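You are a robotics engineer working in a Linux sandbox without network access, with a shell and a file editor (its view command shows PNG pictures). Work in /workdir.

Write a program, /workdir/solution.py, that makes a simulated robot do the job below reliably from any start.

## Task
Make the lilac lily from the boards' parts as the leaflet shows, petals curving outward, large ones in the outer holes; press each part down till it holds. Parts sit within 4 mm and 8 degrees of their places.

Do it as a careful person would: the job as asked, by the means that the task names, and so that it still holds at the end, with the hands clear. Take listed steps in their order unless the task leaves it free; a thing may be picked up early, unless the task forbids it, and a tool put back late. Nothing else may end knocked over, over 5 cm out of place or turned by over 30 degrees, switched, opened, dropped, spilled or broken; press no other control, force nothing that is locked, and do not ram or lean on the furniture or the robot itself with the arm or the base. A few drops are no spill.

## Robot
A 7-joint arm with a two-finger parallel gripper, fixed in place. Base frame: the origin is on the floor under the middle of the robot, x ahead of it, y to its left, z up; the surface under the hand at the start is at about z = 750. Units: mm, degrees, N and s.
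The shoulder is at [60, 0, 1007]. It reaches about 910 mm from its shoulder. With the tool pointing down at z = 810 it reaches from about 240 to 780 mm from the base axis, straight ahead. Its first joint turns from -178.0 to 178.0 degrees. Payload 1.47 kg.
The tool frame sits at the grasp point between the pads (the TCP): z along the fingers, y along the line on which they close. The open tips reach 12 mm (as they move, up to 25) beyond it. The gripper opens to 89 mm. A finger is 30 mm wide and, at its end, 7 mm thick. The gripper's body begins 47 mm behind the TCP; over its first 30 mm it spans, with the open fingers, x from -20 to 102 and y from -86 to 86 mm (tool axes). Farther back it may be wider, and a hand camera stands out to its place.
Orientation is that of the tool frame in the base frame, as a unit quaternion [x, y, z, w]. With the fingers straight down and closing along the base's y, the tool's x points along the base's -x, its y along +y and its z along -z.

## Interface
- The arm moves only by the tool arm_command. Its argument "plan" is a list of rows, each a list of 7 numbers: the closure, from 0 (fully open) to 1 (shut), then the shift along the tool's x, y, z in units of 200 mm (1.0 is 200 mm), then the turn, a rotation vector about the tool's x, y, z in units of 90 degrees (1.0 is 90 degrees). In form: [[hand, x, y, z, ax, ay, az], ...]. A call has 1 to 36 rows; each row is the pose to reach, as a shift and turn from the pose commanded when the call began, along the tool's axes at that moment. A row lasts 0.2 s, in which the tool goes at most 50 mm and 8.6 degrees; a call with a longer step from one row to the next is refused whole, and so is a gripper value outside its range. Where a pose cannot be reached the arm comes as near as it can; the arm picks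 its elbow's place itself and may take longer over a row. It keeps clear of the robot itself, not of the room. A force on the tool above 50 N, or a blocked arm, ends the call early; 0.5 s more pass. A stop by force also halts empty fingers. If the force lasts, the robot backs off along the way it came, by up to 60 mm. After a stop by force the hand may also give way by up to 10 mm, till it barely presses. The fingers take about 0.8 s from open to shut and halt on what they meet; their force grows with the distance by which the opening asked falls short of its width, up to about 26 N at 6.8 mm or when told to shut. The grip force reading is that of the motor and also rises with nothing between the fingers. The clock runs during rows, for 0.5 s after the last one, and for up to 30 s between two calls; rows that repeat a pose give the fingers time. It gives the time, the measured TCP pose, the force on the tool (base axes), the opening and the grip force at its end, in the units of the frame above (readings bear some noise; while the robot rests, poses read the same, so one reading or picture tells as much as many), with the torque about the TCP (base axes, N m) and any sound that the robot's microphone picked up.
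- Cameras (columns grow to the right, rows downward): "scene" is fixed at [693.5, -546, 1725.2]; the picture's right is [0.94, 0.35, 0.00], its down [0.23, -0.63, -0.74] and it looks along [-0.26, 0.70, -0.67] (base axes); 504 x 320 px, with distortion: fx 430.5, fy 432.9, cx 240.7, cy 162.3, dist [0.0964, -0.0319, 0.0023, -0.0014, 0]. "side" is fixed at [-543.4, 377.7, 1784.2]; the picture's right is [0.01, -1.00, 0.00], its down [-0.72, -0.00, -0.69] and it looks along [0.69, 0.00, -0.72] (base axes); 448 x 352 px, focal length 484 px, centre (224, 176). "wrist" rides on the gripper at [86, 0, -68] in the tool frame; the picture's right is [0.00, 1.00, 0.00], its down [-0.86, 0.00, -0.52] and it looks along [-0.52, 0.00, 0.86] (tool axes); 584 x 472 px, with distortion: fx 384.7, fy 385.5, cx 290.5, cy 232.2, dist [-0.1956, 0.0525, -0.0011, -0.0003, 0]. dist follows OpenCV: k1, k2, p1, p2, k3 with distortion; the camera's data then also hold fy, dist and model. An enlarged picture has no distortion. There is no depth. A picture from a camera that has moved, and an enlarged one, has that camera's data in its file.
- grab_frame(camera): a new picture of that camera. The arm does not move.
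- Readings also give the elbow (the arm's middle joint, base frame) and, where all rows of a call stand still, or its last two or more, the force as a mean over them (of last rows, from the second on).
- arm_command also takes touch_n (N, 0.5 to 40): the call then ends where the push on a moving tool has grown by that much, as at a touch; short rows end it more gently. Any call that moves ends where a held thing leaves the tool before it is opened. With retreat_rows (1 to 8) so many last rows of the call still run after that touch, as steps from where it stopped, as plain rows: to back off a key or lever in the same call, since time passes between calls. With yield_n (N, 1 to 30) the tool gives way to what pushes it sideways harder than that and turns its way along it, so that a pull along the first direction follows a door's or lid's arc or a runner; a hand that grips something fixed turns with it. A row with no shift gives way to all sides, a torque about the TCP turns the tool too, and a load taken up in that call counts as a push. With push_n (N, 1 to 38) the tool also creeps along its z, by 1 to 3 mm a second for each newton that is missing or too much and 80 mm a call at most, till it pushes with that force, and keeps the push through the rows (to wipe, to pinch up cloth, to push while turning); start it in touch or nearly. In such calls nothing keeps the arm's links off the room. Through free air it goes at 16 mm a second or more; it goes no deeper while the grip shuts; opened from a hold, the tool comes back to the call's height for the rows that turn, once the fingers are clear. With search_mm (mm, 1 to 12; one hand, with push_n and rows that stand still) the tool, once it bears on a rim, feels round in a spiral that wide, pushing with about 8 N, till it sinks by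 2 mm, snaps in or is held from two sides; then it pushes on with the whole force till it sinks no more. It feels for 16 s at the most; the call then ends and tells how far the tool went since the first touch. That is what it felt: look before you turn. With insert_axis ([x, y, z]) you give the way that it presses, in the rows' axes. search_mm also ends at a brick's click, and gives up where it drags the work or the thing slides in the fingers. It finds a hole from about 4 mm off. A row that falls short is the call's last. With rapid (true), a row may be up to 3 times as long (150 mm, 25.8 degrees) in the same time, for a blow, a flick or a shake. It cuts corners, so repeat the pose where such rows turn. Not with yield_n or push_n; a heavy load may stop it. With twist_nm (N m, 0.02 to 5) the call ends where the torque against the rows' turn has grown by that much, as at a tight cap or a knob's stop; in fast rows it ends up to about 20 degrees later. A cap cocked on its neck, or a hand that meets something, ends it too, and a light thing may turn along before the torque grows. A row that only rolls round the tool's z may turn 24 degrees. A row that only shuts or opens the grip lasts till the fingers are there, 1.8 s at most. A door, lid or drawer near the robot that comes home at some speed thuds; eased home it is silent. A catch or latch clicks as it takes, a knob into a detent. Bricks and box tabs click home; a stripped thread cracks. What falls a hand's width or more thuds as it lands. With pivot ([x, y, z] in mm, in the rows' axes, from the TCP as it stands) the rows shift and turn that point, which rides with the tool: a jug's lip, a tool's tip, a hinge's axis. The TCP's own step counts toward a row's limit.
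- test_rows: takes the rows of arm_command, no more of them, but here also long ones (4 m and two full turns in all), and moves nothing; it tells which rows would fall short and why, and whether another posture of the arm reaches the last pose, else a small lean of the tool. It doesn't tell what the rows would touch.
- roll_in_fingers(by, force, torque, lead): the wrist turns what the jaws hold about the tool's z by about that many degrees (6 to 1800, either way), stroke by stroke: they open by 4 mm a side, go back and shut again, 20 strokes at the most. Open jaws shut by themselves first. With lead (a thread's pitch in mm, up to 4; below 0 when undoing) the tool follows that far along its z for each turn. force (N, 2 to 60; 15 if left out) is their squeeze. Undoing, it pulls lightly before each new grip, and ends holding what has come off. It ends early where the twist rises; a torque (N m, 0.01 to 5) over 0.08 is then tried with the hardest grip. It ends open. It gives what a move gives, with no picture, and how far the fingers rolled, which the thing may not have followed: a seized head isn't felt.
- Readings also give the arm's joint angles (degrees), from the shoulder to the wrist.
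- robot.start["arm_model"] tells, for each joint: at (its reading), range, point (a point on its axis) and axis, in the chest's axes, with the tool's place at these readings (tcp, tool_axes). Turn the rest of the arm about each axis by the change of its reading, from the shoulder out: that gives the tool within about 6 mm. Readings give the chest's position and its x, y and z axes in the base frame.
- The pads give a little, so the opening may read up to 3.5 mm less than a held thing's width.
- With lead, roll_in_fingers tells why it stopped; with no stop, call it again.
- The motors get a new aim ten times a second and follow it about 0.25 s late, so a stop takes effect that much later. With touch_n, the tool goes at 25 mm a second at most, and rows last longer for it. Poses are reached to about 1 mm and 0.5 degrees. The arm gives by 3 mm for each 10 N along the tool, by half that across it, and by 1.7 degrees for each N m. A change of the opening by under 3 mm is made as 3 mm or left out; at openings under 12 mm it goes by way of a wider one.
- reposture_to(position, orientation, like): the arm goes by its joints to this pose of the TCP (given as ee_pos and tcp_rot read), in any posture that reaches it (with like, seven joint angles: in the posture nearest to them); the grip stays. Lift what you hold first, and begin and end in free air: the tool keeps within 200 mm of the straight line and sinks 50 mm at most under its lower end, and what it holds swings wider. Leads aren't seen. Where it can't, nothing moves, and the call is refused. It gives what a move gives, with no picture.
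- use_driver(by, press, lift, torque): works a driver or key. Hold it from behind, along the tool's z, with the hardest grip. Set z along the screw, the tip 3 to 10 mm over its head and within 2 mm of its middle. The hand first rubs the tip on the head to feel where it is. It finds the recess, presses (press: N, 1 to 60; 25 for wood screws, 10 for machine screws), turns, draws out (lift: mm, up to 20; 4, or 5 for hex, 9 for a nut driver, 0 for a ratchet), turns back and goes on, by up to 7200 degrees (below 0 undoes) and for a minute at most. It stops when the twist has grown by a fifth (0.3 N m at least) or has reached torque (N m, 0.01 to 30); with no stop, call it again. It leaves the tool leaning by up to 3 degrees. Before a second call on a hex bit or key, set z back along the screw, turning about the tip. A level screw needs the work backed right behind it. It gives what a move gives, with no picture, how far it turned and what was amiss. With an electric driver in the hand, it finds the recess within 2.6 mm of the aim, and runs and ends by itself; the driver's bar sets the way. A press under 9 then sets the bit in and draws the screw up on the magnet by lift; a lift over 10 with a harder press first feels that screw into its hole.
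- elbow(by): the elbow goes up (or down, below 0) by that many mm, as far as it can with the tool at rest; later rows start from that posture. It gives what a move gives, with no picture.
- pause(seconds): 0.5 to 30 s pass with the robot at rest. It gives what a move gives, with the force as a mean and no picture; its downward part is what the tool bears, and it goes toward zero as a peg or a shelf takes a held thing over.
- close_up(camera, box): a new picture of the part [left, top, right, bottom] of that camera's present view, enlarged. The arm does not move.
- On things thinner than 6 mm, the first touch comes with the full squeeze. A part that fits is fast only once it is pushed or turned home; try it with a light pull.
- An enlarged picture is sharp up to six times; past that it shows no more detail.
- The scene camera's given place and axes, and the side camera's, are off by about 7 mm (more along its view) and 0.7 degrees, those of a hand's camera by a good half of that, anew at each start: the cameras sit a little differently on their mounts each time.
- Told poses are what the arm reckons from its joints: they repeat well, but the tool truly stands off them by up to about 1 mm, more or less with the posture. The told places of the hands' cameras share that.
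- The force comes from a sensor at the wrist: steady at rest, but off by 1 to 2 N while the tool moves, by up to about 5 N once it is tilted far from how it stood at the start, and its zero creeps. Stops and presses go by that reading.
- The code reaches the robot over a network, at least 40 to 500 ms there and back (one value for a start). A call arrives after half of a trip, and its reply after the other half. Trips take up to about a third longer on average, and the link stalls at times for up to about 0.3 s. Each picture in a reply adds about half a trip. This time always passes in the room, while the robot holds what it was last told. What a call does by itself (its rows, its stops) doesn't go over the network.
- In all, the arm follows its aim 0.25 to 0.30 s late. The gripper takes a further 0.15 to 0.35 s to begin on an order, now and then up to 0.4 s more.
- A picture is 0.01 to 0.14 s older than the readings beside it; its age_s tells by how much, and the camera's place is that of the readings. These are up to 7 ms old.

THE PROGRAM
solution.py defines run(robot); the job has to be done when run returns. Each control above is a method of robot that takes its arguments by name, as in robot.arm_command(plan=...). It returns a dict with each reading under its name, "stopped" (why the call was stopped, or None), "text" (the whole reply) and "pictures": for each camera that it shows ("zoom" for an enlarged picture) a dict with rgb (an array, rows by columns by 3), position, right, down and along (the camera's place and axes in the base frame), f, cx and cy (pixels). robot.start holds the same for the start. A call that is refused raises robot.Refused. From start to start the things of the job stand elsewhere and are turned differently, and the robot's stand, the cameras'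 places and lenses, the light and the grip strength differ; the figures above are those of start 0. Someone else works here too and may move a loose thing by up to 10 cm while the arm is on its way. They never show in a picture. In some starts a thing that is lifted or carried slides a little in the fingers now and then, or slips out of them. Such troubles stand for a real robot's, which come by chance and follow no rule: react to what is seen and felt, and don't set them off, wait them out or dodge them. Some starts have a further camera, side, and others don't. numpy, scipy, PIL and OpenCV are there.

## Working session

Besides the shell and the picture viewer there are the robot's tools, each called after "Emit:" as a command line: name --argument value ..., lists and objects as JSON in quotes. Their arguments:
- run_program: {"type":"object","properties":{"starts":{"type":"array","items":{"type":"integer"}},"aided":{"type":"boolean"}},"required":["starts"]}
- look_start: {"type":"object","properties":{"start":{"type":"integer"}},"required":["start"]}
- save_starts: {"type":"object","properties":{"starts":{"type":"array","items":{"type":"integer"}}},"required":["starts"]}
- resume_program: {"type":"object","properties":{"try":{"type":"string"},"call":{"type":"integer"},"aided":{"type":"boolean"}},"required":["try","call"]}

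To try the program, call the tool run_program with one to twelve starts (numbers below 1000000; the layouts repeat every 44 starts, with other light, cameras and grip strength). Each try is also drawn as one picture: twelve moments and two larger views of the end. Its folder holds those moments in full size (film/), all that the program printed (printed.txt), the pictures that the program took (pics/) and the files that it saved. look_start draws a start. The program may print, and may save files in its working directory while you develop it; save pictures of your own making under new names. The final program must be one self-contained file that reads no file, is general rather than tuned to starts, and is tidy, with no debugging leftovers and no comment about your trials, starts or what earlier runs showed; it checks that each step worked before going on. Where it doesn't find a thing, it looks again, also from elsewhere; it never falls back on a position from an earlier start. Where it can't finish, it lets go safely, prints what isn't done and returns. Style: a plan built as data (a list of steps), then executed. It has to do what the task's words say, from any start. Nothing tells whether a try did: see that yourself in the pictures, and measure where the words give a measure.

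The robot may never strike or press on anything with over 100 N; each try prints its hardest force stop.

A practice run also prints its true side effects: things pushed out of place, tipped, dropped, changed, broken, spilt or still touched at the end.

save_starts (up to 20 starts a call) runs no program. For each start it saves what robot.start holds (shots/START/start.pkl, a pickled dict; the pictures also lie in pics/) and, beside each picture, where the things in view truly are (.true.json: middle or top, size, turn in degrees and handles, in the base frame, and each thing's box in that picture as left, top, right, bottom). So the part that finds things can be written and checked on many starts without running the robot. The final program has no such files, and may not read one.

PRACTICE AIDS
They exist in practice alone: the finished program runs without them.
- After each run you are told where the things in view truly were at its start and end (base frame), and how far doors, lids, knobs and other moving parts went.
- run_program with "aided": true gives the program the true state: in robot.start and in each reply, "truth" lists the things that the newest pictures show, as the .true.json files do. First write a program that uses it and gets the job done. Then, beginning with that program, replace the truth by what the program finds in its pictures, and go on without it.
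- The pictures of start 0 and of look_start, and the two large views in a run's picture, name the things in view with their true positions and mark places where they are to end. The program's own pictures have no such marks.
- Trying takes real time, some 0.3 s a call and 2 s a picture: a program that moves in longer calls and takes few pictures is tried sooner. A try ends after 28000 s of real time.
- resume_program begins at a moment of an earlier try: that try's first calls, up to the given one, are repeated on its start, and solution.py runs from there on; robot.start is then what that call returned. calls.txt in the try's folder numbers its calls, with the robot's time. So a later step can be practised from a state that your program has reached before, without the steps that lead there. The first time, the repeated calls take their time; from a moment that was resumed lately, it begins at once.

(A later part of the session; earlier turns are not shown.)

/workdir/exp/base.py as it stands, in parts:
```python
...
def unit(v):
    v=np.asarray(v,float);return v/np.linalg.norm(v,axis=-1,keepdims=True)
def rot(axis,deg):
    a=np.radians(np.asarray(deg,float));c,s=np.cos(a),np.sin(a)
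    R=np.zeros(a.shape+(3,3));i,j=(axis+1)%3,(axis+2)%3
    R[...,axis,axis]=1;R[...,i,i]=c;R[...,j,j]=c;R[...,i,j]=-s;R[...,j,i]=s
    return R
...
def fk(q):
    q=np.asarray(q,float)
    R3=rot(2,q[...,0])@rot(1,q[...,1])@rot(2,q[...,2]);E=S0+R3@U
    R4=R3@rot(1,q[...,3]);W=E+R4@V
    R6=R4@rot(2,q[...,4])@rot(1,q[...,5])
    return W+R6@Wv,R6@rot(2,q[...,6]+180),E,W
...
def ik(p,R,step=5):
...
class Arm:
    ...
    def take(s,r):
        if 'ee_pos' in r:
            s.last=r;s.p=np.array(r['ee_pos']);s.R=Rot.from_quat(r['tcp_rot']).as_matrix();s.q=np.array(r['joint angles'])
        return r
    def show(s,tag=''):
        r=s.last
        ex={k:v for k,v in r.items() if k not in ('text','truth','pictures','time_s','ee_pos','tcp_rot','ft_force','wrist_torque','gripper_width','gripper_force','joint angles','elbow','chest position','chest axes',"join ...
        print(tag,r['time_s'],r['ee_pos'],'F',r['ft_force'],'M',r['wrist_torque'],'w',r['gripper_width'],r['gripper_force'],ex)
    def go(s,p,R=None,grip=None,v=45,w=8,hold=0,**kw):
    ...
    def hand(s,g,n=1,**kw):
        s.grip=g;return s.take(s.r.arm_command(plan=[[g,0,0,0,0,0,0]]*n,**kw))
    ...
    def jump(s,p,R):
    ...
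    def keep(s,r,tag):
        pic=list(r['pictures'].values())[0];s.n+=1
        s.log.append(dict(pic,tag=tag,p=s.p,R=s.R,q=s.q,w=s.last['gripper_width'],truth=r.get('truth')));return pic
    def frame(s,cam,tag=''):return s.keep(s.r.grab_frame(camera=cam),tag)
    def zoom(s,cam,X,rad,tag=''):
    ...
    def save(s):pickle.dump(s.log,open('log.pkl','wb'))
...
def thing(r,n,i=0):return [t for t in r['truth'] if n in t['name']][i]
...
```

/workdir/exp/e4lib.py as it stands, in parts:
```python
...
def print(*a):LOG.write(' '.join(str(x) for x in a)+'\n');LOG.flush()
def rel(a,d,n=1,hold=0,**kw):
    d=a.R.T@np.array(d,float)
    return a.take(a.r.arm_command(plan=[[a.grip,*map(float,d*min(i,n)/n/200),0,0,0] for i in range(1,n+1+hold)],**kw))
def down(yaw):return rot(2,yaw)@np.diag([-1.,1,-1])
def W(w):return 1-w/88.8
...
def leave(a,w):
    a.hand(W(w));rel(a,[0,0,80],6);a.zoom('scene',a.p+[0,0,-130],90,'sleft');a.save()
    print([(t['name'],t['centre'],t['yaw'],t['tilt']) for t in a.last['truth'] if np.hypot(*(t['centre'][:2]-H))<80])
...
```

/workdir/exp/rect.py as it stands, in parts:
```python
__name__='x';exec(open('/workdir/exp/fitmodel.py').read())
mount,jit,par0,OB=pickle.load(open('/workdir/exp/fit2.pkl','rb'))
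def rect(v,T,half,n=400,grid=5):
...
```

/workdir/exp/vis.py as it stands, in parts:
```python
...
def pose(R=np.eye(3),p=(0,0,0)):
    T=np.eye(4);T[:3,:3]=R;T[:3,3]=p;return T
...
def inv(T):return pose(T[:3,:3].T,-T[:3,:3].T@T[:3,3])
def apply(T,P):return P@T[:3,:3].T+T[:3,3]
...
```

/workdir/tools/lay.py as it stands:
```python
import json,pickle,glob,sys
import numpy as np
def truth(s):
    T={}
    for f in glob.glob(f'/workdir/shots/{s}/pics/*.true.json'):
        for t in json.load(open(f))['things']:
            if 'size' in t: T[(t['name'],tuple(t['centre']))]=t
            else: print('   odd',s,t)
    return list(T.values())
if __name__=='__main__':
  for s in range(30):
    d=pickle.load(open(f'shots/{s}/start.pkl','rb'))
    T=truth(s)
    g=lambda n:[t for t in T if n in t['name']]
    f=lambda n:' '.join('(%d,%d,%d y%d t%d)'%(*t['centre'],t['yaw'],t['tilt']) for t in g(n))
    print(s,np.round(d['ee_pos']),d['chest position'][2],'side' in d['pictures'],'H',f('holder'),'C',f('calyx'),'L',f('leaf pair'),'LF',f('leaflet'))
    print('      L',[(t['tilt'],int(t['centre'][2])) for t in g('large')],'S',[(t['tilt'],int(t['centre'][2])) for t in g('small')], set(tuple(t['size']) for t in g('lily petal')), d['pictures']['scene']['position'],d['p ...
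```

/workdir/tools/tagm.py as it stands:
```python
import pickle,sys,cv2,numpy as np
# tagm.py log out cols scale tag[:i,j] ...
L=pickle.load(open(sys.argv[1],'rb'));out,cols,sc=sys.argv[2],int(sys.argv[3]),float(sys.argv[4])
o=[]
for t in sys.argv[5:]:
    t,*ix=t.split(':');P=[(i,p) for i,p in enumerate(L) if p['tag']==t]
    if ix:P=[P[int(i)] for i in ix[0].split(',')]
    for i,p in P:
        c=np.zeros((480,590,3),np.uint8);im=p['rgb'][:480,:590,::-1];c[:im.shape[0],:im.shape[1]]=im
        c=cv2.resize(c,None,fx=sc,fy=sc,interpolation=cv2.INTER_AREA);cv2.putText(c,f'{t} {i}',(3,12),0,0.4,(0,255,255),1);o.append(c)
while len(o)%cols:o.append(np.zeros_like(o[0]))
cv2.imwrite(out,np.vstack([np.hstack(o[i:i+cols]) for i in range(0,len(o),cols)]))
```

```bash
cd /workdir; d=$(ls -d runs/* | tail -1); cat $d/log.txt; tail -1 $d/calls.txt;  python3 tools/tagm.py $d/log.pkl view/m2.png 4 .7 hover:1 shover:1 in:1 sleft:1 hover:2 shover:2 in:2 sleft:2
```

```text
grip [558.5, 237.4, 892.5] F [0.1, -0.1, 0.2] w 5.6 27.5 []
lift [558.5, 237.1, 938.1] F [0.1, 0.1, -0.1] w 5.6 26.8 []
touch depth 1.8 [509.7, 370.4, 932.2] F [-0.2, -0.2, 0.1] w 5.6 26.7 ['stopped in row 4: the force on the tool changed by as much as was aske']
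touch depth 28.1 [510.5, 369.9, 905.9] F [-0.5, 0.0, 0.6] w 5.6 26.8 ['stopped in row 12: the force on the tool changed by as much as was ask']
touch depth 28.2 [510.6, 370.2, 905.8] F [0.1, 0.3, 0.8] w 5.6 27.0 ['stopped in row 3: the force on the tool changed by as much as was aske']
 depth 28.2 [510.7, 370.3, 905.8] F [-0.2, 0.1, 2.6] w 5.6 26.9 []
 depth 28.2 [510.7, 370.4, 905.8] F [-0.1, -0.3, 4.3] w 5.6 27.2 []
 depth 28.2 [510.7, 370.5, 905.8] F [-0.4, -0.1, 7.0] w 5.6 26.2 []
 depth 28.2 [510.6, 370.3, 905.8] F [-0.4, 0.0, 8.1] w 5.6 27.0 []
 depth 28.3 [511.2, 370.8, 905.7] F [-0.1, -0.2, 9.5] w 5.6 27.0 []
 depth 28.3 [511.3, 370.9, 905.7] F [-0.5, -0.5, 10.9] w 5.6 27.8 []
 depth 28.4 [511.6, 371.1, 905.6] F [-0.7, -0.6, 12.4] w 5.6 26.5 []
 depth 28.4 [511.3, 371.2, 905.6] F [-0.4, -0.7, 13.6] w 5.6 26.7 []
 depth 29.6 [511.4, 371.1, 904.4] F [-1.2, -1.7, 15.0] w 5.6 26.6 ['heard: snap']
 depth 29.7 [511.7, 371.3, 904.3] F [-3.0, -2.8, 17.1] w 5.6 26.6 []
 back 29.7 [511.3, 370.9, 904.3] F [0.2, 0.0, 8.7] w 5.6 27.2 []
 back 29.7 [510.3, 370.3, 904.3] F [-0.7, -0.1, 7.6] w 5.6 26.7 []
 back 29.7 [510.3, 370.2, 904.3] F [0.0, 0.6, 6.2] w 5.6 26.9 []
 back 29.7 [510.2, 370.1, 904.3] F [0.3, 1.0, 4.5] w 5.6 27.1 []
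[('iron stem holder', [511.0, 370.0, 775.0], -87.0, 0), ('taped lily stem', [511.0, 370.0, 840.0], -44.0, 0)]
grip [649.7, 219.8, 782.9] F [-1.9, -1.7, 6.2] w 6.8 27.3 []
lift [648.9, 220.4, 825.6] F [0.1, 0.2, -0.1] w 6.8 28.0 []
touch depth -2.5 [510.6, 370.3, 942.5] F [-0.2, 0.0, 0.2] w 6.8 27.5 ['stopped in row 3: the force on the tool changed by as much as was aske']
touch depth -1.9 [510.9, 370.7, 941.9] F [0.1, 0.1, 1.0] w 6.8 27.3 ['stopped in row 4: the force on the tool changed by as much as was aske']
touch depth -1.9 [511.1, 370.6, 941.9] F [0.4, 0.1, 1.0] w 6.8 28.0 ['stopped in row 3: the force on the tool changed by as much as was aske']
 depth -1.9 [511.1, 370.6, 941.9] F [0.1, -0.1, 2.7] w 6.8 27.3 []
 depth -1.8 [510.9, 370.5, 941.8] F [0.9, 0.4, 3.8] w 6.4 28.1 []
 depth -1.7 [511.2, 370.4, 941.7] F [-0.1, 0.3, 6.8] w 6.4 28.1 []
 depth -1.6 [511.2, 370.9, 941.6] F [0.2, -0.2, 8.3] w 6.4 27.8 []
 depth -1.7 [511.7, 370.8, 941.7] F [-0.1, 0.0, 9.6] w 6.4 27.2 []
 depth -1.6 [511.8, 370.8, 941.6] F [-0.9, -0.3, 11.3] w 6.4 27.5 []
 depth -1.6 [511.9, 371.1, 941.6] F [-1.0, -0.7, 12.7] w 6.4 27.7 []
 depth -1.6 [512.1, 371.3, 941.6] F [-1.4, -1.2, 14.4] w 6.4 27.2 []
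 back -1.7 [511.5, 370.8, 941.7] F [0.6, 0.5, 8.4] w 6.4 27.6 []
 back -1.7 [511.6, 370.7, 941.7] F [0.6, 0.8, 6.8] w 6.8 27.9 []
 back -1.7 [511.6, 370.7, 941.7] F [0.5, 0.7, 6.7] w 6.8 28.1 []
 back -1.7 [511.5, 370.9, 941.7] F [0.9, 0.3, 5.6] w 6.8 27.5 []
[('iron stem holder', [511.0, 370.0, 775.0], -87.0, 0), ('green leaf pair', [511.0, 370.0, 857.0], 26.0, 0), ('taped lily stem', [511.0, 370.0, 840.0], -44.0, 0)]
grip [756.3, 112.0, 786.2] F [0.1, 0.1, 0.4] w 46.0 27.3 []
lift [756.1, 111.6, 831.1] F [-0.2, 0.4, 0.0] w 46.0 27.9 []
touch depth 12.1 [508.7, 369.1, 933.4] F [0.6, 0.7, 1.1] w 46.0 28.0 ['stopped in row 9: the force on the tool changed by as much as was aske']
touch depth 12.2 [508.4, 369.2, 933.3] F [0.9, 0.5, 1.1] w 46.0 27.8 ['stopped in row 4: the force on the tool changed by as much as was aske']
touch depth 12.1 [508.5, 369.4, 933.4] F [1.1, 0.8, 1.3] w 46.0 27.9 ['stopped in row 3: the force on the tool changed by as much as was aske']
 depth 12.1 [508.4, 369.1, 933.4] F [1.5, 1.7, 2.4] w 46.0 27.7 []
 depth 12.2 [508.5, 369.3, 933.3] F [1.1, 1.1, 3.9] w 46.0 27.7 []
 depth 12.3 [508.4, 369.2, 933.2] F [1.1, 1.0, 6.7] w 46.0 28.0 []
 depth 12.3 [508.4, 369.2, 933.2] F [1.2, 1.1, 6.6] w 46.0 27.2 []
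 depth 12.4 [508.4, 369.3, 933.1] F [1.3, 0.2, 9.5] w 46.0 27.3 []
 depth 12.5 [508.1, 369.1, 933.0] F [2.0, 1.2, 10.7] w 46.0 28.4 []
 depth 12.5 [508.3, 369.6, 933.0] F [0.6, -0.2, 12.4] w 46.0 27.6 []
 depth 12.6 [508.0, 369.3, 932.9] F [1.5, 0.8, 13.7] w 46.0 27.4 []
 depth 12.6 [508.3, 369.4, 932.9] F [0.4, 0.4, 15.0] w 46.0 28.0 []
 depth 12.7 [508.4, 369.6, 932.8] F [0.0, -0.1, 16.5] w 46.0 28.0 []
 back 12.5 [508.4, 369.5, 933.0] F [0.3, 0.7, 11.1] w 46.0 27.5 []
 back 12.5 [508.4, 369.4, 933.0] F [0.4, 1.1, 9.7] w 46.0 27.8 []
 back 12.4 [508.5, 369.2, 933.1] F [0.7, 1.2, 8.5] w 46.0 28.1 []
 back 12.4 [508.5, 369.5, 933.1] F [0.6, 0.6, 7.1] w 46.0 27.9 []
[('iron stem holder', [511.0, 370.0, 775.0], -87.0, 0), ('green leaf pair', [511.0, 370.0, 857.0], 26.0, 0), ('taped lily stem', [511.0, 370.0, 840.0], -44.0, 0), ('green lily calyx', [510.0, 370.0, 916.0], -152.0, 0)]
103 161.4 s close_up
```

View /workdir/view/m2.png

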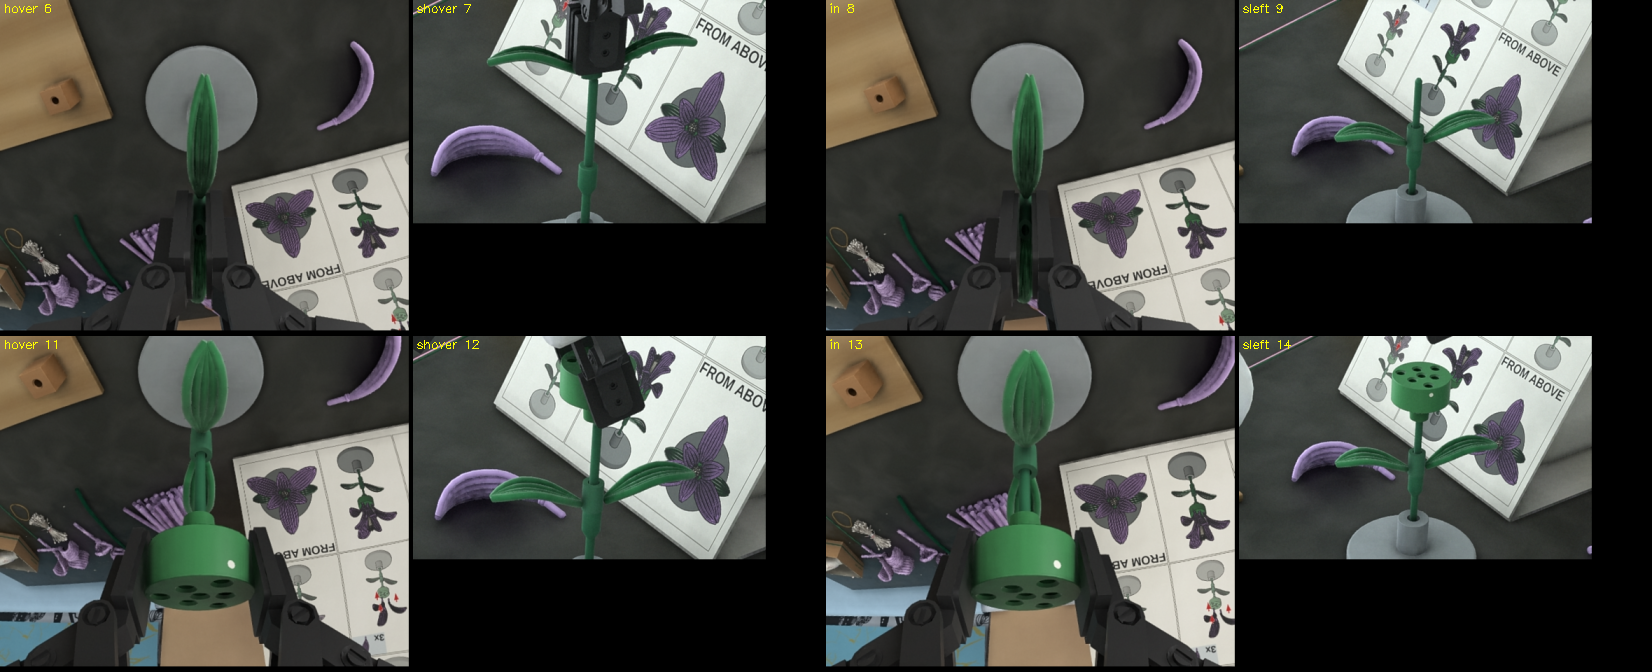

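```bash
cd /workdir
sed -n 28,36p runs/008_start24/calls.txt
cat >> exp/e4lib.py <<'E'
def pick(a,p,R,w,lift,gs=(0,)):
    p=np.array(p,float)
    a.go([*a.p[:2],max(a.p[2],1080)]);a.hand(W(w));a.jump(np.r_[p[:2],1080],R);a.go(p+[0,0,30],R);a.go(p,R,v=10,hold=1)
    for g in gs:a.hand(W(g));a.show('grip %s'%g);a.frame('wrist','grip')
    rel(a,[0,0,lift],6);a.show('lift');a.frame('wrist','held')
def lower(a,p,R,depth):
    p=np.array(p,float)
    a.go([*a.p[:2],1120]);a.jump(np.r_[p[:2],1120],R);a.go(p+[0,0,30],R);a.go(p+[0,0,5],R,v=10,hold=1);a.frame('wrist','hover')
    for i in range(3):
        d=p[2]-depth-5-a.p[2]
        r=rel(a,[0,0,d],min(36,int(-d/3)+2),touch_n=5);a.show('touch depth %.1f'%(p[2]-a.p[2]))
        if p[2]-a.p[2]>depth-2:break
def press(a,fs):
    for f in fs:
        t=a.last['time_s'];r=rel(a,[0,0,0],6,push_n=f,insert_axis=(a.R.T@[0,0,-1.]).tolist());a.show('press %d %.1fs'%(f,a.last['time_s']-t))
        if 'heard' in r:break
    a.frame('wrist','in');a.zoom('scene',a.p+[0,0,-50],70,'sin')
    rel(a,[0,0,.3*f]);a.show('eased')
E
cat > exp/e4.py <<'E'
def run(robot):
    a=Arm(robot);a.grip=W(30);R=down(30)
    a.cams={c:a.frame(c) for c in ('wrist','scene')};top=910
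    pick(a,[649.1,220.5,750+10+24],down(-34),26,45,(13,));lower(a,[*H,top+34],R,65);a.hand(W(24));rel(a,[0,0,18],3);a.hand(W(8.5));a.show('narrow')
    rel(a,[0,0,-20],6,touch_n=4);a.show('on sleeve');press(a,(6,9,12,16,20,25));leave(a,30)
    Rc=down(-151+180)@rot(1,-20)
    pick(a,np.array([758.1,113.2,778])-Rc[:,2]*8,Rc,70,45);lower(a,np.r_[H,top+28]-Rc[:,2]*8,Rc,12);press(a,(17,20,23,26,30));leave(a,70)
    G=pose(down(90),[0,26,57+22]);T=pose(rot(2,-44)@rot(0,-3.2),[215.3,467.86,759.5])@G
    pick(a,T[:3,3],T[:3,:3],55,40,(35,31,0))
    c=thing(robot.grab_frame(camera='scene'),'calyx');T=pose(rot(2,c['yaw']+120),np.r_[H,c['centre'][2]+19])@pose(p=[0,16.5,0])@G
    lower(a,T[:3,3],T[:3,:3],16);press(a,(5,8,11,14,18));leave(a,55)
E
cat exp/base.py exp/vis.py exp/e4lib.py exp/e4.py > solution.py
```

```text
28 42.4 s arm_command
29 43.8 s arm_command
30 45.2 s arm_command
31 46.5 s arm_command
32 47.7 s arm_command
33 49.7 s arm_command
34 52.0 s arm_command
35 52.4 s close_up
36 54.2 s arm_command
```

Emit:
resume_program --try "runs/008_start24" --call 34 --aided true

```text
start 24: the program ran to its end; ended at 200 s after 84 calls; force stops 0; side effects: none; picture: runs/009_start24/film.png
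truly, at the start (base frame, mm): iron stem holder middle [511.0, 370.0, 775.0], turned -87.0 degrees; green leaf pair middle [649.0, 221.0, 762.0], turned -34.0 degrees; large lily petal middle [185.0, 545.0, 796.0], turned -44.0 degrees; large lily petal middle [239.0, 493.0, 796.0], turned -44.0 degrees; large lily petal middle [425.0, 484.0, 757.0], turned 118.0 degrees; small lily petal middle [87.0, 501.0, 753.0], turned 147.0 degrees; small lily petal middle [277.0, 412.0, 802.0], turned -27.0 degrees; small lily petal middle [193.0, 335.0, 770.0], turned 82.0 degrees; taped lily stem middle [560.0, 237.0, 828.0], turned -45.0 degrees; green lily calyx middle [757.0, 113.0, 769.0], turned -151.0 degrees; white lily stamen bunch middle [619.0, 74.0, 811.0], turned -45.0 degrees; stem board middle [597.0, 152.0, 768.0], turned -45.0 degrees; petal board middle [206.0, 458.0, 763.0], turned -44.0 degrees; lily leaflet middle [569.0, 638.0, 926.0], turned -44.0 degrees
truly, at the end (base frame, mm): iron stem holder middle [511.0, 370.0, 775.0], turned -87.0 degrees; green leaf pair middle [511.0, 371.0, 857.0], turned 32.0 degrees; large lily petal middle [184.0, 545.0, 796.0], turned -44.0 degrees; large lily petal middle [536.0, 412.0, 955.0], turned -30.0 degrees; large lily petal middle [425.0, 484.0, 757.0], turned 118.0 degrees; small lily petal middle [86.0, 501.0, 754.0], turned 148.0 degrees; small lily petal middle [282.0, 420.0, 761.0], turned -42.0 degrees; small lily petal middle [193.0, 335.0, 770.0], turned 84.0 degrees; taped lily stem middle [511.0, 370.0, 840.0], turned -44.0 degrees; green lily calyx middle [511.0, 370.0, 915.0], turned -152.0 degrees; white lily stamen bunch middle [619.0, 74.0, 811.0], turned -45.0 degrees; lily leaflet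 middle [569.0, 638.0, 926.0], turned -44.0 degrees; lilac pipe cleaner middle [761.0, 529.0, 778.0]; lilac pipe cleaner middle [760.0, 536.0, 774.0]; lilac pipe cleaner middle [758.0, 531.0, 768.0]; lilac pipe cleaner middle [773.0, 530.0, 777.0]
truly, parts that move: glue gun trigger turns from 0 (shut) to 22 (open) degrees: -0 at the start, -0 to -0 on the way, -0 at the end
```

```bash
cd /workdir; d=$(ls -d runs/* | tail -1); cat $d/log.txt; tail -1 $d/calls.txt;  python3 tools/tagm.py $d/log.pkl view/m2.png 4 .7 hover:0 sin:0 grip:2,3,4 hover:2 sin:2 sleft:2
```

```text
jump 58.5 real 2.2 dp [ 0.1 -0.1 -0.4] dq [-0.31 -0.34  0.39  0.83 -0.28 -0.46  0.3 ] None
grip 13 [649.8, 220.4, 784.5] F [0.0, 0.3, 0.1] w 13.2 1.0 []
lift [649.4, 220.6, 829.7] F [0.0, 0.2, -0.1] w 13.2 1.2 []
jump 72.7 real 5.0 dp [ 0.3  0.  -0.1] dq [ 0.89 -1.44 -3.54 -0.35  2.72 -0.83 -1.  ] None
touch depth 68.1 [510.6, 369.8, 875.9] F [0.0, 0.3, 0.8] w 13.2 1.0 ['stopped in row 26: the force on the tool changed by as much as was ask']
narrow [510.5, 369.2, 894.1] F [0.0, 0.0, 0.1] w 8.8 0.0 []
on sleeve [510.7, 370.3, 889.3] F [0.4, 0.1, 1.8] w 8.8 0.1 ['stopped in row 4: the force on the tool changed by as much as was aske']
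press 6 2.2s [510.4, 369.7, 884.9] F [0.2, 0.0, 3.6] w 8.8 0.1 []
press 9 2.2s [510.9, 369.9, 882.5] F [-0.7, -1.2, 7.7] w 8.8 0.1 []
press 12 2.2s [510.7, 370.4, 881.6] F [-1.9, -2.6, 11.3] w 8.8 0.0 []
press 16 2.2s [510.7, 370.4, 880.4] F [-2.7, -3.7, 15.8] w 8.8 0.0 []
press 20 2.3s [510.6, 370.2, 880.0] F [-3.7, -4.9, 19.5] w 8.8 0.0 []
press 25 2.2s [510.8, 370.2, 879.7] F [-4.0, -5.6, 24.0] w 9.2 1.6 []
eased [510.7, 370.1, 880.5] F [-2.2, -3.3, 14.8] w 8.8 0.1 []
[('iron stem holder', [511.0, 370.0, 775.0], -87.0, 0), ('green leaf pair', [511.0, 371.0, 857.0], 32.0, 0), ('taped lily stem', [511.0, 370.0, 840.0], -44.0, 0)]
jump 122.1 real 9.2 dp [-0.21  0.03  0.3 ] dq [-1.12 -0.29  2.11  0.1  -1.29 -0.27  0.5 ] None
grip 0 [755.5, 111.5, 785.9] F [0.1, 0.1, 0.0] w 46.0 27.7 []
lift [755.7, 111.7, 831.2] F [-0.1, 0.4, 0.1] w 46.0 27.4 []
jump 137.4 real 5.8 dp [-0.11 -0.77  0.7 ] dq [ 1.24 -1.92  1.3   0.61 -2.13 -2.03  0.8 ] None
touch depth 12.3 [508.4, 369.5, 933.2] F [-0.3, 0.3, 0.9] w 46.0 27.5 ['stopped in row 9: the force on the tool changed by as much as was aske']
press 17 2.2s [508.9, 369.2, 932.8] F [-2.5, 0.1, 16.4] w 46.0 27.6 []
press 20 2.2s [508.8, 369.0, 932.1] F [-3.9, -0.2, 20.4] w 46.0 28.3 ['heard: snap']
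eased [508.8, 369.0, 932.1] F [-2.0, 0.4, 12.1] w 46.0 27.1 []
[('iron stem holder', [511.0, 370.0, 775.0], -87.0, 0), ('green leaf pair', [511.0, 371.0, 857.0], 32.0, 0), ('taped lily stem', [511.0, 370.0, 840.0], -44.0, 0), ('green lily calyx', [511.0, 370.0, 915.0], -152.0, 0)]
refused it found no way there; nothing moved [ 105.8   58.8 -107.7   94.5   65.6   84.9  154.1] [ 120.2    65.99 -115.21   78.06   68.04  120.8   165.  ]
grip 35 [235.8, 491.1, 836.9] F [0.1, -0.1, 0.7] w 35.2 0.5 []
grip 31 [236.0, 491.0, 837.1] F [0.7, -0.4, 1.3] w 30.0 2.2 []
grip 0 [235.8, 490.7, 837.1] F [1.7, 0.5, 1.7] w 17.6 26.7 []
lift [235.7, 490.6, 876.9] F [0.0, 0.0, -0.1] w 17.6 27.2 []
no ik
touch depth 14.2 [533.3, 406.1, 998.8] F [0.7, 1.2, 1.3] w 17.6 27.1 ['stopped in row 10: the force on the tool changed by as much as was ask']
press 5 2.2s [533.2, 406.1, 998.5] F [1.2, 1.6, 4.9] w 17.6 27.9 []
press 8 2.2s [533.4, 405.8, 998.2] F [1.2, 2.1, 7.9] w 17.6 28.3 []
press 11 2.2s [533.3, 406.2, 997.3] F [1.6, 3.1, 11.0] w 17.6 28.4 ['heard: snap']
eased [533.2, 406.1, 997.5] F [1.9, 3.4, 6.5] w 17.6 28.1 []
[('iron stem holder', [511.0, 370.0, 775.0], -87.0, 0), ('green leaf pair', [511.0, 371.0, 857.0], 32.0, 0), ('large lily petal', [536.0, 412.0, 955.0], -30.0, 0), ('taped lily stem', [511.0, 370.0, 840.0], -44.0, 0), ('green lily calyx', [511.0, 370.0, 915.0], -152.0, 0)]
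117 200.0 s close_up
```

View /workdir/view/m2.png

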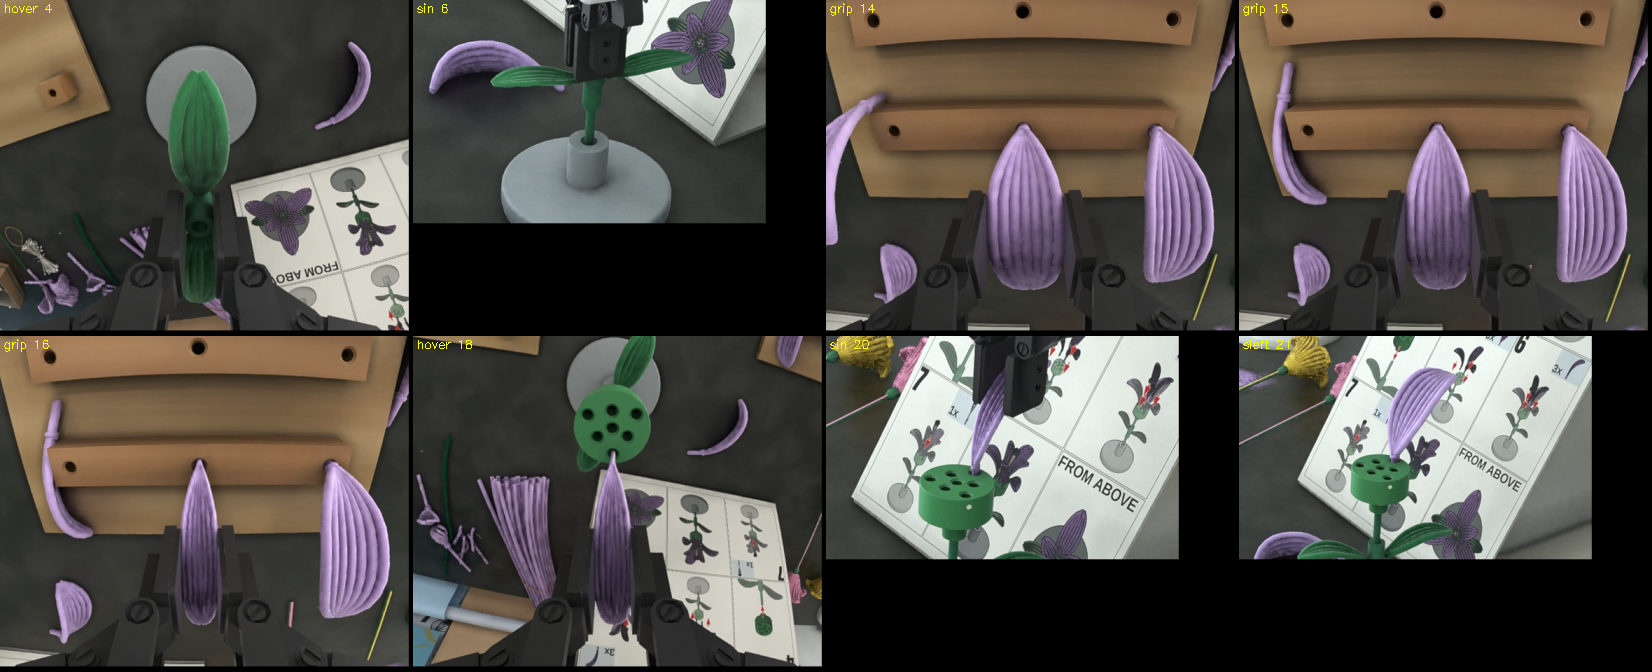

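```bash
cd /workdir
python3 - <<'E'
import pickle
m,j,par,OB=pickle.load(open('/workdir/exp/fit2.pkl','rb'))
open('/workdir/exp/e5.py','w').write('OBJ='+repr({k:OB[k][1].round(4).tolist() for k in('l4','s5','s7')})+'''
def run(robot):
    a=Arm(robot);a.grip=W(55)
    a.cams={c:a.frame(c) for c in ('wrist','scene','side')}
    T=np.array(OBJ['l4']);X=apply(T,np.array([0,24,59.]));n=T[:3,:3]@[0,-.63,.78];t=T[:3,:3]@[0,.78,.63]
    x=-unit([t[0],t[1],0]);z=np.array([0,0,-1.]);R=np.c_[x,np.cross(z,x),z]
    p=np.r_[X[:2],750+24+2];a.hand(W(34))
    a.jump(np.array([380,380,1000.]),R);a.go(p+[0,0,40],R);a.go(p,R,v=10,hold=1)
    for g in (20,15,11,7,0):
        a.hand(W(g));a.show('grip %s'%g);a.frame('wrist','grip');print(thing(a.last,'large',2))
    rel(a,[0,0,60],6);a.show('lift');a.keep(robot.close_up(camera='wrist',box=[0,0,584,472]),'held');a.zoom('scene',a.p-[0,0,20],65,'held');a.zoom('side',a.p-[0,0,20],65,'held')
    print([t for t in a.last['truth'] if 'large' in t['name']]);a.save()
''')
E
sed -i "s/;print(thing(a.last,'large',2))//" exp/e5.py
cat exp/base.py exp/vis.py exp/e4lib.py exp/e5.py > solution.py
```

```text
(no output)
```

Emit:
resume_program --try "runs/005_start24" --call 2 --aided true

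```text
start 24: the program ran to its end; ended at 33 s after 21 calls; force stops 0; side effects: lily large is still touched; picture: runs/010_start24/film.png
truly, at the start (base frame, mm): iron stem holder middle [511.0, 370.0, 775.0], turned -87.0 degrees; green leaf pair middle [649.0, 221.0, 762.0], turned -34.0 degrees; large lily petal middle [185.0, 545.0, 796.0], turned -44.0 degrees; large lily petal middle [239.0, 493.0, 796.0], turned -44.0 degrees; large lily petal middle [425.0, 484.0, 757.0], turned 118.0 degrees; small lily petal middle [87.0, 501.0, 753.0], turned 147.0 degrees; small lily petal middle [277.0, 412.0, 802.0], turned -27.0 degrees; small lily petal middle [193.0, 335.0, 770.0], turned 82.0 degrees; taped lily stem middle [560.0, 237.0, 828.0], turned -45.0 degrees; green lily calyx middle [757.0, 113.0, 769.0], turned -151.0 degrees; white lily stamen bunch middle [619.0, 74.0, 811.0], turned -45.0 degrees; stem board middle [597.0, 152.0, 768.0], turned -45.0 degrees; petal board middle [206.0, 458.0, 763.0], turned -44.0 degrees; lily leaflet middle [569.0, 638.0, 926.0], turned -44.0 degrees
truly, at the end (base frame, mm): iron stem holder middle [511.0, 370.0, 775.0], turned -87.0 degrees; green leaf pair middle [649.0, 221.0, 762.0], turned -34.0 degrees; large lily petal middle [185.0, 545.0, 796.0], turned -44.0 degrees; large lily petal middle [239.0, 493.0, 796.0], turned -44.0 degrees; large lily petal middle [427.0, 481.0, 828.0], turned -149.0 degrees; small lily petal middle [87.0, 501.0, 753.0], turned 147.0 degrees; small lily petal middle [277.0, 412.0, 802.0], turned -27.0 degrees; small lily petal middle [193.0, 335.0, 770.0], turned 82.0 degrees; taped lily stem middle [560.0, 237.0, 828.0], turned -45.0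 degrees; green lily calyx middle [757.0, 113.0, 769.0], turned -151.0 degrees; white lily stamen bunch middle [619.0, 74.0, 811.0], turned -45.0 degrees; lily leaflet middle [569.0, 638.0, 926.0], turned -44.0 degrees; petal board middle [206.0, 458.0, 763.0], turned -44.0 degrees; pink pipe cleaner flower middle [338.0, 734.0, 769.0], turned -39.0 degrees; lilac pipe cleaner middle [749.0, 540.0, 759.0]; lilac pipe cleaner middle [748.0, 545.0, 754.0]
```

```bash
cd /workdir; d=$(ls -d runs/* | tail -1); cat $d/log.txt; tail -1 $d/calls.txt;  python3 tools/tagm.py $d/log.pkl view/m2.png 4 .7 grip held
```

```text
jump 11.1 real 4.2 dp [ 0.  -0.3 -0.3] dq [ 8.09 -0.07 -8.33 -0.08  0.49  0.22 -0.6 ] None
grip 20 [411.2, 498.4, 775.5] F [0.4, 0.0, 0.3] w 20.4 0.1 []
grip 15 [411.2, 498.4, 775.5] F [0.3, 0.2, 0.3] w 15.2 0.1 []
grip 11 [411.2, 498.4, 775.6] F [0.2, 0.1, 0.3] w 11.2 0.5 []
grip 7 [411.2, 498.4, 775.6] F [0.3, 0.1, 0.2] w 10.0 11.5 []
grip 0 [411.2, 498.4, 775.6] F [0.2, 0.2, 0.3] w 6.0 27.1 []
lift [410.6, 498.1, 835.2] F [0.2, 0.2, 0.1] w 5.2 27.1 []
[{'name': 'large lily petal', 'centre': [185.0, 545.0, 796.0], 'size': [37.0, 73.0, 77.0], 'yaw': -44.0, 'tilt': 3, 'foot_top_z': [756.0, 836.0]}, {'name': 'large lily petal', 'centre': [239.0, 493.0, 796.0], 'size': [37.0, 73.0, 77.0], 'yaw': -44.0, 'tilt': 3, 'foot_top_z': [755.0, 836.0]}, {'name': 'large lily petal', 'centre': [427.0, 481.0, 828.0], 'size': [37.0, 73.0, 77.0], 'yaw': -149.0, 'tilt': 89, 'foot_top_z': [808.0, 848.0]}]
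23 32.4 s close_up
```

View /workdir/view/m2.png

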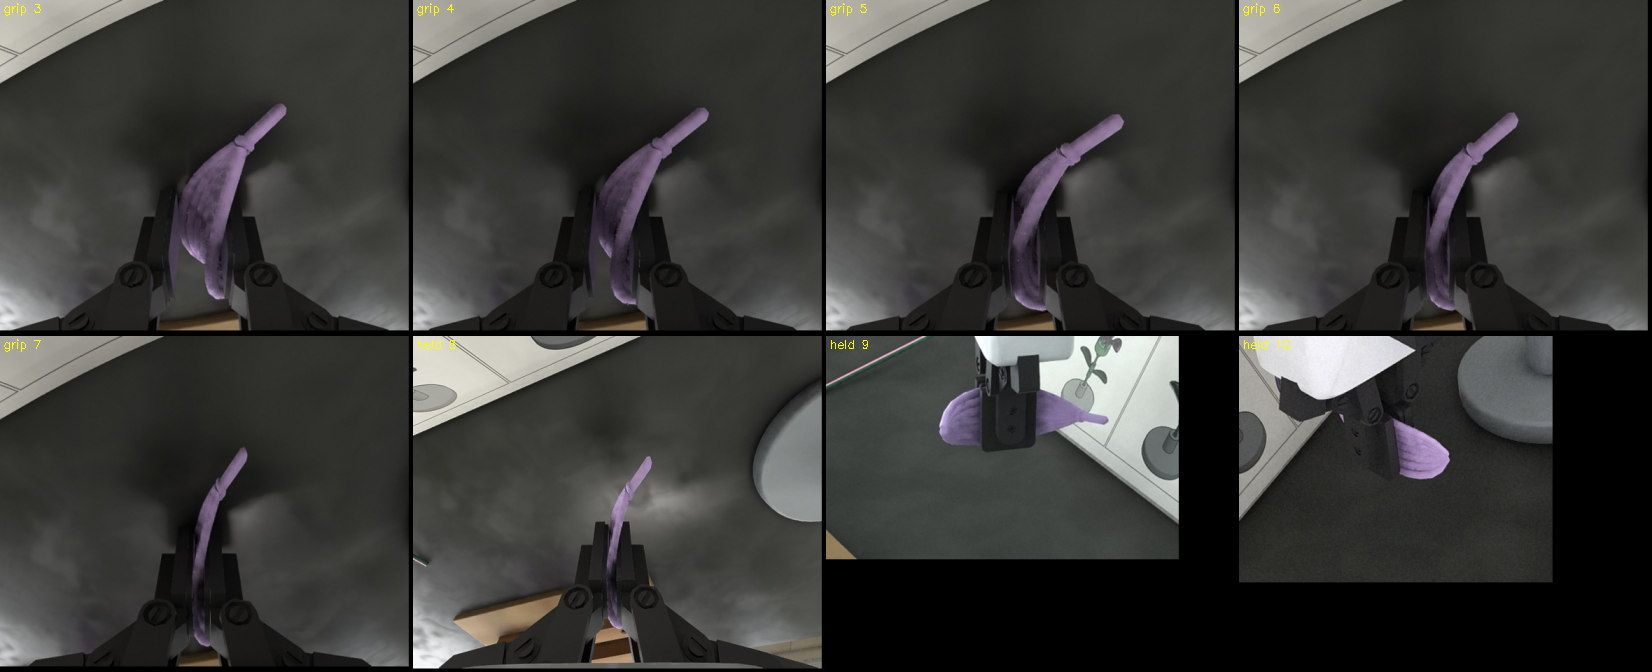

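```bash
cd /workdir
cat > exp/e6.py <<'E'
def run(robot):
    a=Arm(robot);rng=np.random.default_rng(int(a.p[0]));D=[]
    a.go([350,150,1080],down(0))
    seen={}
    for i in range(26):
        az=rng.uniform(-10,50);r=rng.uniform(380,520);p=np.array([r*np.cos(np.radians(az)),r*np.sin(np.radians(az)),rng.uniform(1010,1080)])
        k=rng.uniform(0,360);R=rot(2,k)@rot(0,rng.choice([0,30,60]))@rot(2,-k)@down(az+180+rng.uniform(-150,150))
        q=ik(p,R);q=q[(abs(q[:,2])<60)&(abs(q[:,4])<120)&(q[:,5]>-30)]
        if not len(q):continue
        q=q[abs(q[:,2]).argmin()];q0=a.q.copy();t0=a.last['time_s'];P0=pose(a.R,a.p)
        if i%3==2:
            try:a.take(robot.reposture_to(position=p.tolist(),orientation=Rot.from_matrix(R).as_quat().tolist(),like=q.tolist()));print('rep',q0,q,a.q,'%.1f'%(a.last['time_s']-t0),abs(q-q0).max().round())
            except robot.Refused as e:print('refused',q0,q,e)
            continue
        n=1
        while True:
            ps,Rs,_,_=fk(q0+np.linspace(0,1,n+1)[:,None]*(q-q0))
            if np.linalg.norm(np.diff(ps,axis=0),axis=1).max()<45 and np.degrees((Rot.from_matrix(Rs[:-1]).inv()*Rot.from_matrix(Rs[1:])).magnitude().max())<7.5:break
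            n+=1
        if ps[:,2].min()<970:continue
        for j in range(1,n+1,12):
            qa=a.q.copy();rows=[[0,*map(float,a.R.T@(x-a.p)/200),*map(float,Rot.from_matrix(a.R.T@y).as_rotvec(degrees=True)/90)] for x,y in zip(ps[j:j+12],Rs[j:j+12])]
            t0=a.last['time_s'];a.take(robot.arm_command(plan=rows));D.append((qa,ps[j:j+12],Rs[j:j+12],a.q.copy(),a.last['time_s']-t0))
            if a.last['stopped'] or 'short' in a.last['text']:a.show('!')
        print('row',q,a.q)
    pickle.dump(D,open('D.pkl','wb'))
    for c in('scene','side'):
        for b in ([0,0,220,170],[220,0,448,170],[0,150,220,320],[220,150,448,320]):
            for t in robot.close_up(camera=c,box=b)['truth']:seen[t['name'],tuple(t['centre'])]=t
    pickle.dump(seen,open('seen.pkl','wb'))
E
cat exp/base.py exp/vis.py exp/e4lib.py exp/e6.py > solution.py
```

```text
(no output)
```

Emit:
run_program --starts '[0]' --aided true

```text
start 0: the program crashed; ended at 11 s after 5 calls; force stops 0; side effects: none; picture: runs/011_start0/film.png
truly, at the start (base frame, mm): iron stem holder middle [392.0, 353.0, 775.0], turned 10.0 degrees; green leaf pair middle [661.0, 179.0, 770.0], turned -79.0 degrees; large lily petal middle [148.0, 611.0, 763.0], turned -64.0 degrees; large lily petal middle [79.0, 557.0, 759.0], turned 66.0 degrees; large lily petal middle [300.0, 513.0, 758.0], turned -118.0 degrees; small lily petal middle [158.0, 395.0, 753.0], turned -142.0 degrees; small lily petal middle [200.0, 594.0, 761.0], turned -110.0 degrees; small lily petal middle [109.0, 461.0, 755.0], turned 50.0 degrees; taped lily stem middle [545.0, 290.0, 828.0], turned -52.0 degrees; green lily calyx middle [444.0, 171.0, 769.0], turned 51.0 degrees; white lily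 stamen bunch middle [584.0, 122.0, 811.0], turned -52.0 degrees; petal board middle [187.0, 521.0, 763.0], turned -42.0 degrees; stem board middle [572.0, 201.0, 768.0], turned -52.0 degrees; lily leaflet middle [526.0, 679.0, 926.0], turned -44.0 degrees
truly, at the end (base frame, mm): iron stem holder middle [392.0, 353.0, 775.0], turned 10.0 degrees; green leaf pair middle [661.0, 179.0, 770.0], turned -79.0 degrees; large lily petal middle [148.0, 611.0, 763.0], turned -64.0 degrees; large lily petal middle [79.0, 557.0, 759.0], turned 66.0 degrees; large lily petal middle [300.0, 513.0, 758.0], turned -118.0 degrees; small lily petal middle [158.0, 395.0, 753.0], turned -142.0 degrees; small lily petal middle [200.0, 594.0, 761.0], turned -110.0 degrees; small lily petal middle [109.0, 461.0, 755.0], turned 50.0 degrees; taped lily stem middle [545.0, 290.0, 828.0], turned -52.0 degrees; green lily calyx middle [444.0, 171.0, 769.0], turned 51.0 degrees; white lily stamen bunch middle [584.0, 122.0, 811.0], turned -52.0 degrees
Traceback (most recent call last):
  File "solution.py", line 279, in run
    t0=a.last['time_s'];a.take(robot.arm_command(plan=rows));D.append((qa,ps[j:j+12],Rs[j:j+12],a.q.copy(),a.last['time_s']-t0))
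                               ~~~~~~~~~~~~~~~~~^^^^^^^^^^^
Refused: row 1 steps farther than a row can; nothing moved
```

Emit:
save_starts --starts '[44,45,57,68]'

```text
shots/44: start.pkl, pics/000_scene.true.json, pics/000_wrist.true.json, pics/000_side.true.json
shots/45: start.pkl, pics/000_scene.true.json, pics/000_wrist.true.json, pics/000_side.true.json
shots/57: start.pkl, pics/000_scene.true.json, pics/000_wrist.true.json, pics/000_side.true.json
shots/68: start.pkl, pics/000_scene.true.json, pics/000_wrist.true.json, pics/000_side.true.json
```

```bash
cd /workdir; d=$(ls -d runs/* | tail -1); cat $d/log.txt; python3 - <<'E'
import sys;sys.path.insert(0,'/workdir/tools')
from lay import *
for s in (0,44,13,57):print(s,sorted((t['name'][:7],*map(int,t['centre']),t['tilt']) for t in truth(s) if 'large' in t['name'] or 'calyx' in t['name']))
E
```

```text
! [-131.1, -122.5, 1326.4] F [-1.4, -0.7, 0.7] w 88.8 0.1 ['out of reach, approached as far as the arm can: row 10 (row 10: the ar']
0 [('green l', 444, 171, 769, 0), ('large l', 79, 557, 759, 70), ('large l', 148, 611, 763, 60), ('large l', 300, 513, 758, 65)]
44 [('green l', 444, 171, 769, 0), ('large l', 79, 557, 759, 70), ('large l', 148, 611, 763, 60), ('large l', 300, 513, 758, 65)]
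13 [('green l', 512, 118, 773, 90), ('large l', 211, 475, 774, 52), ('large l', 281, 467, 796, 3), ('large l', 340, 433, 765, 71)]
57 [('green l', 512, 118, 773, 90), ('large l', 211, 475, 774, 52), ('large l', 281, 467, 796, 3), ('large l', 340, 433, 765, 71)]
```

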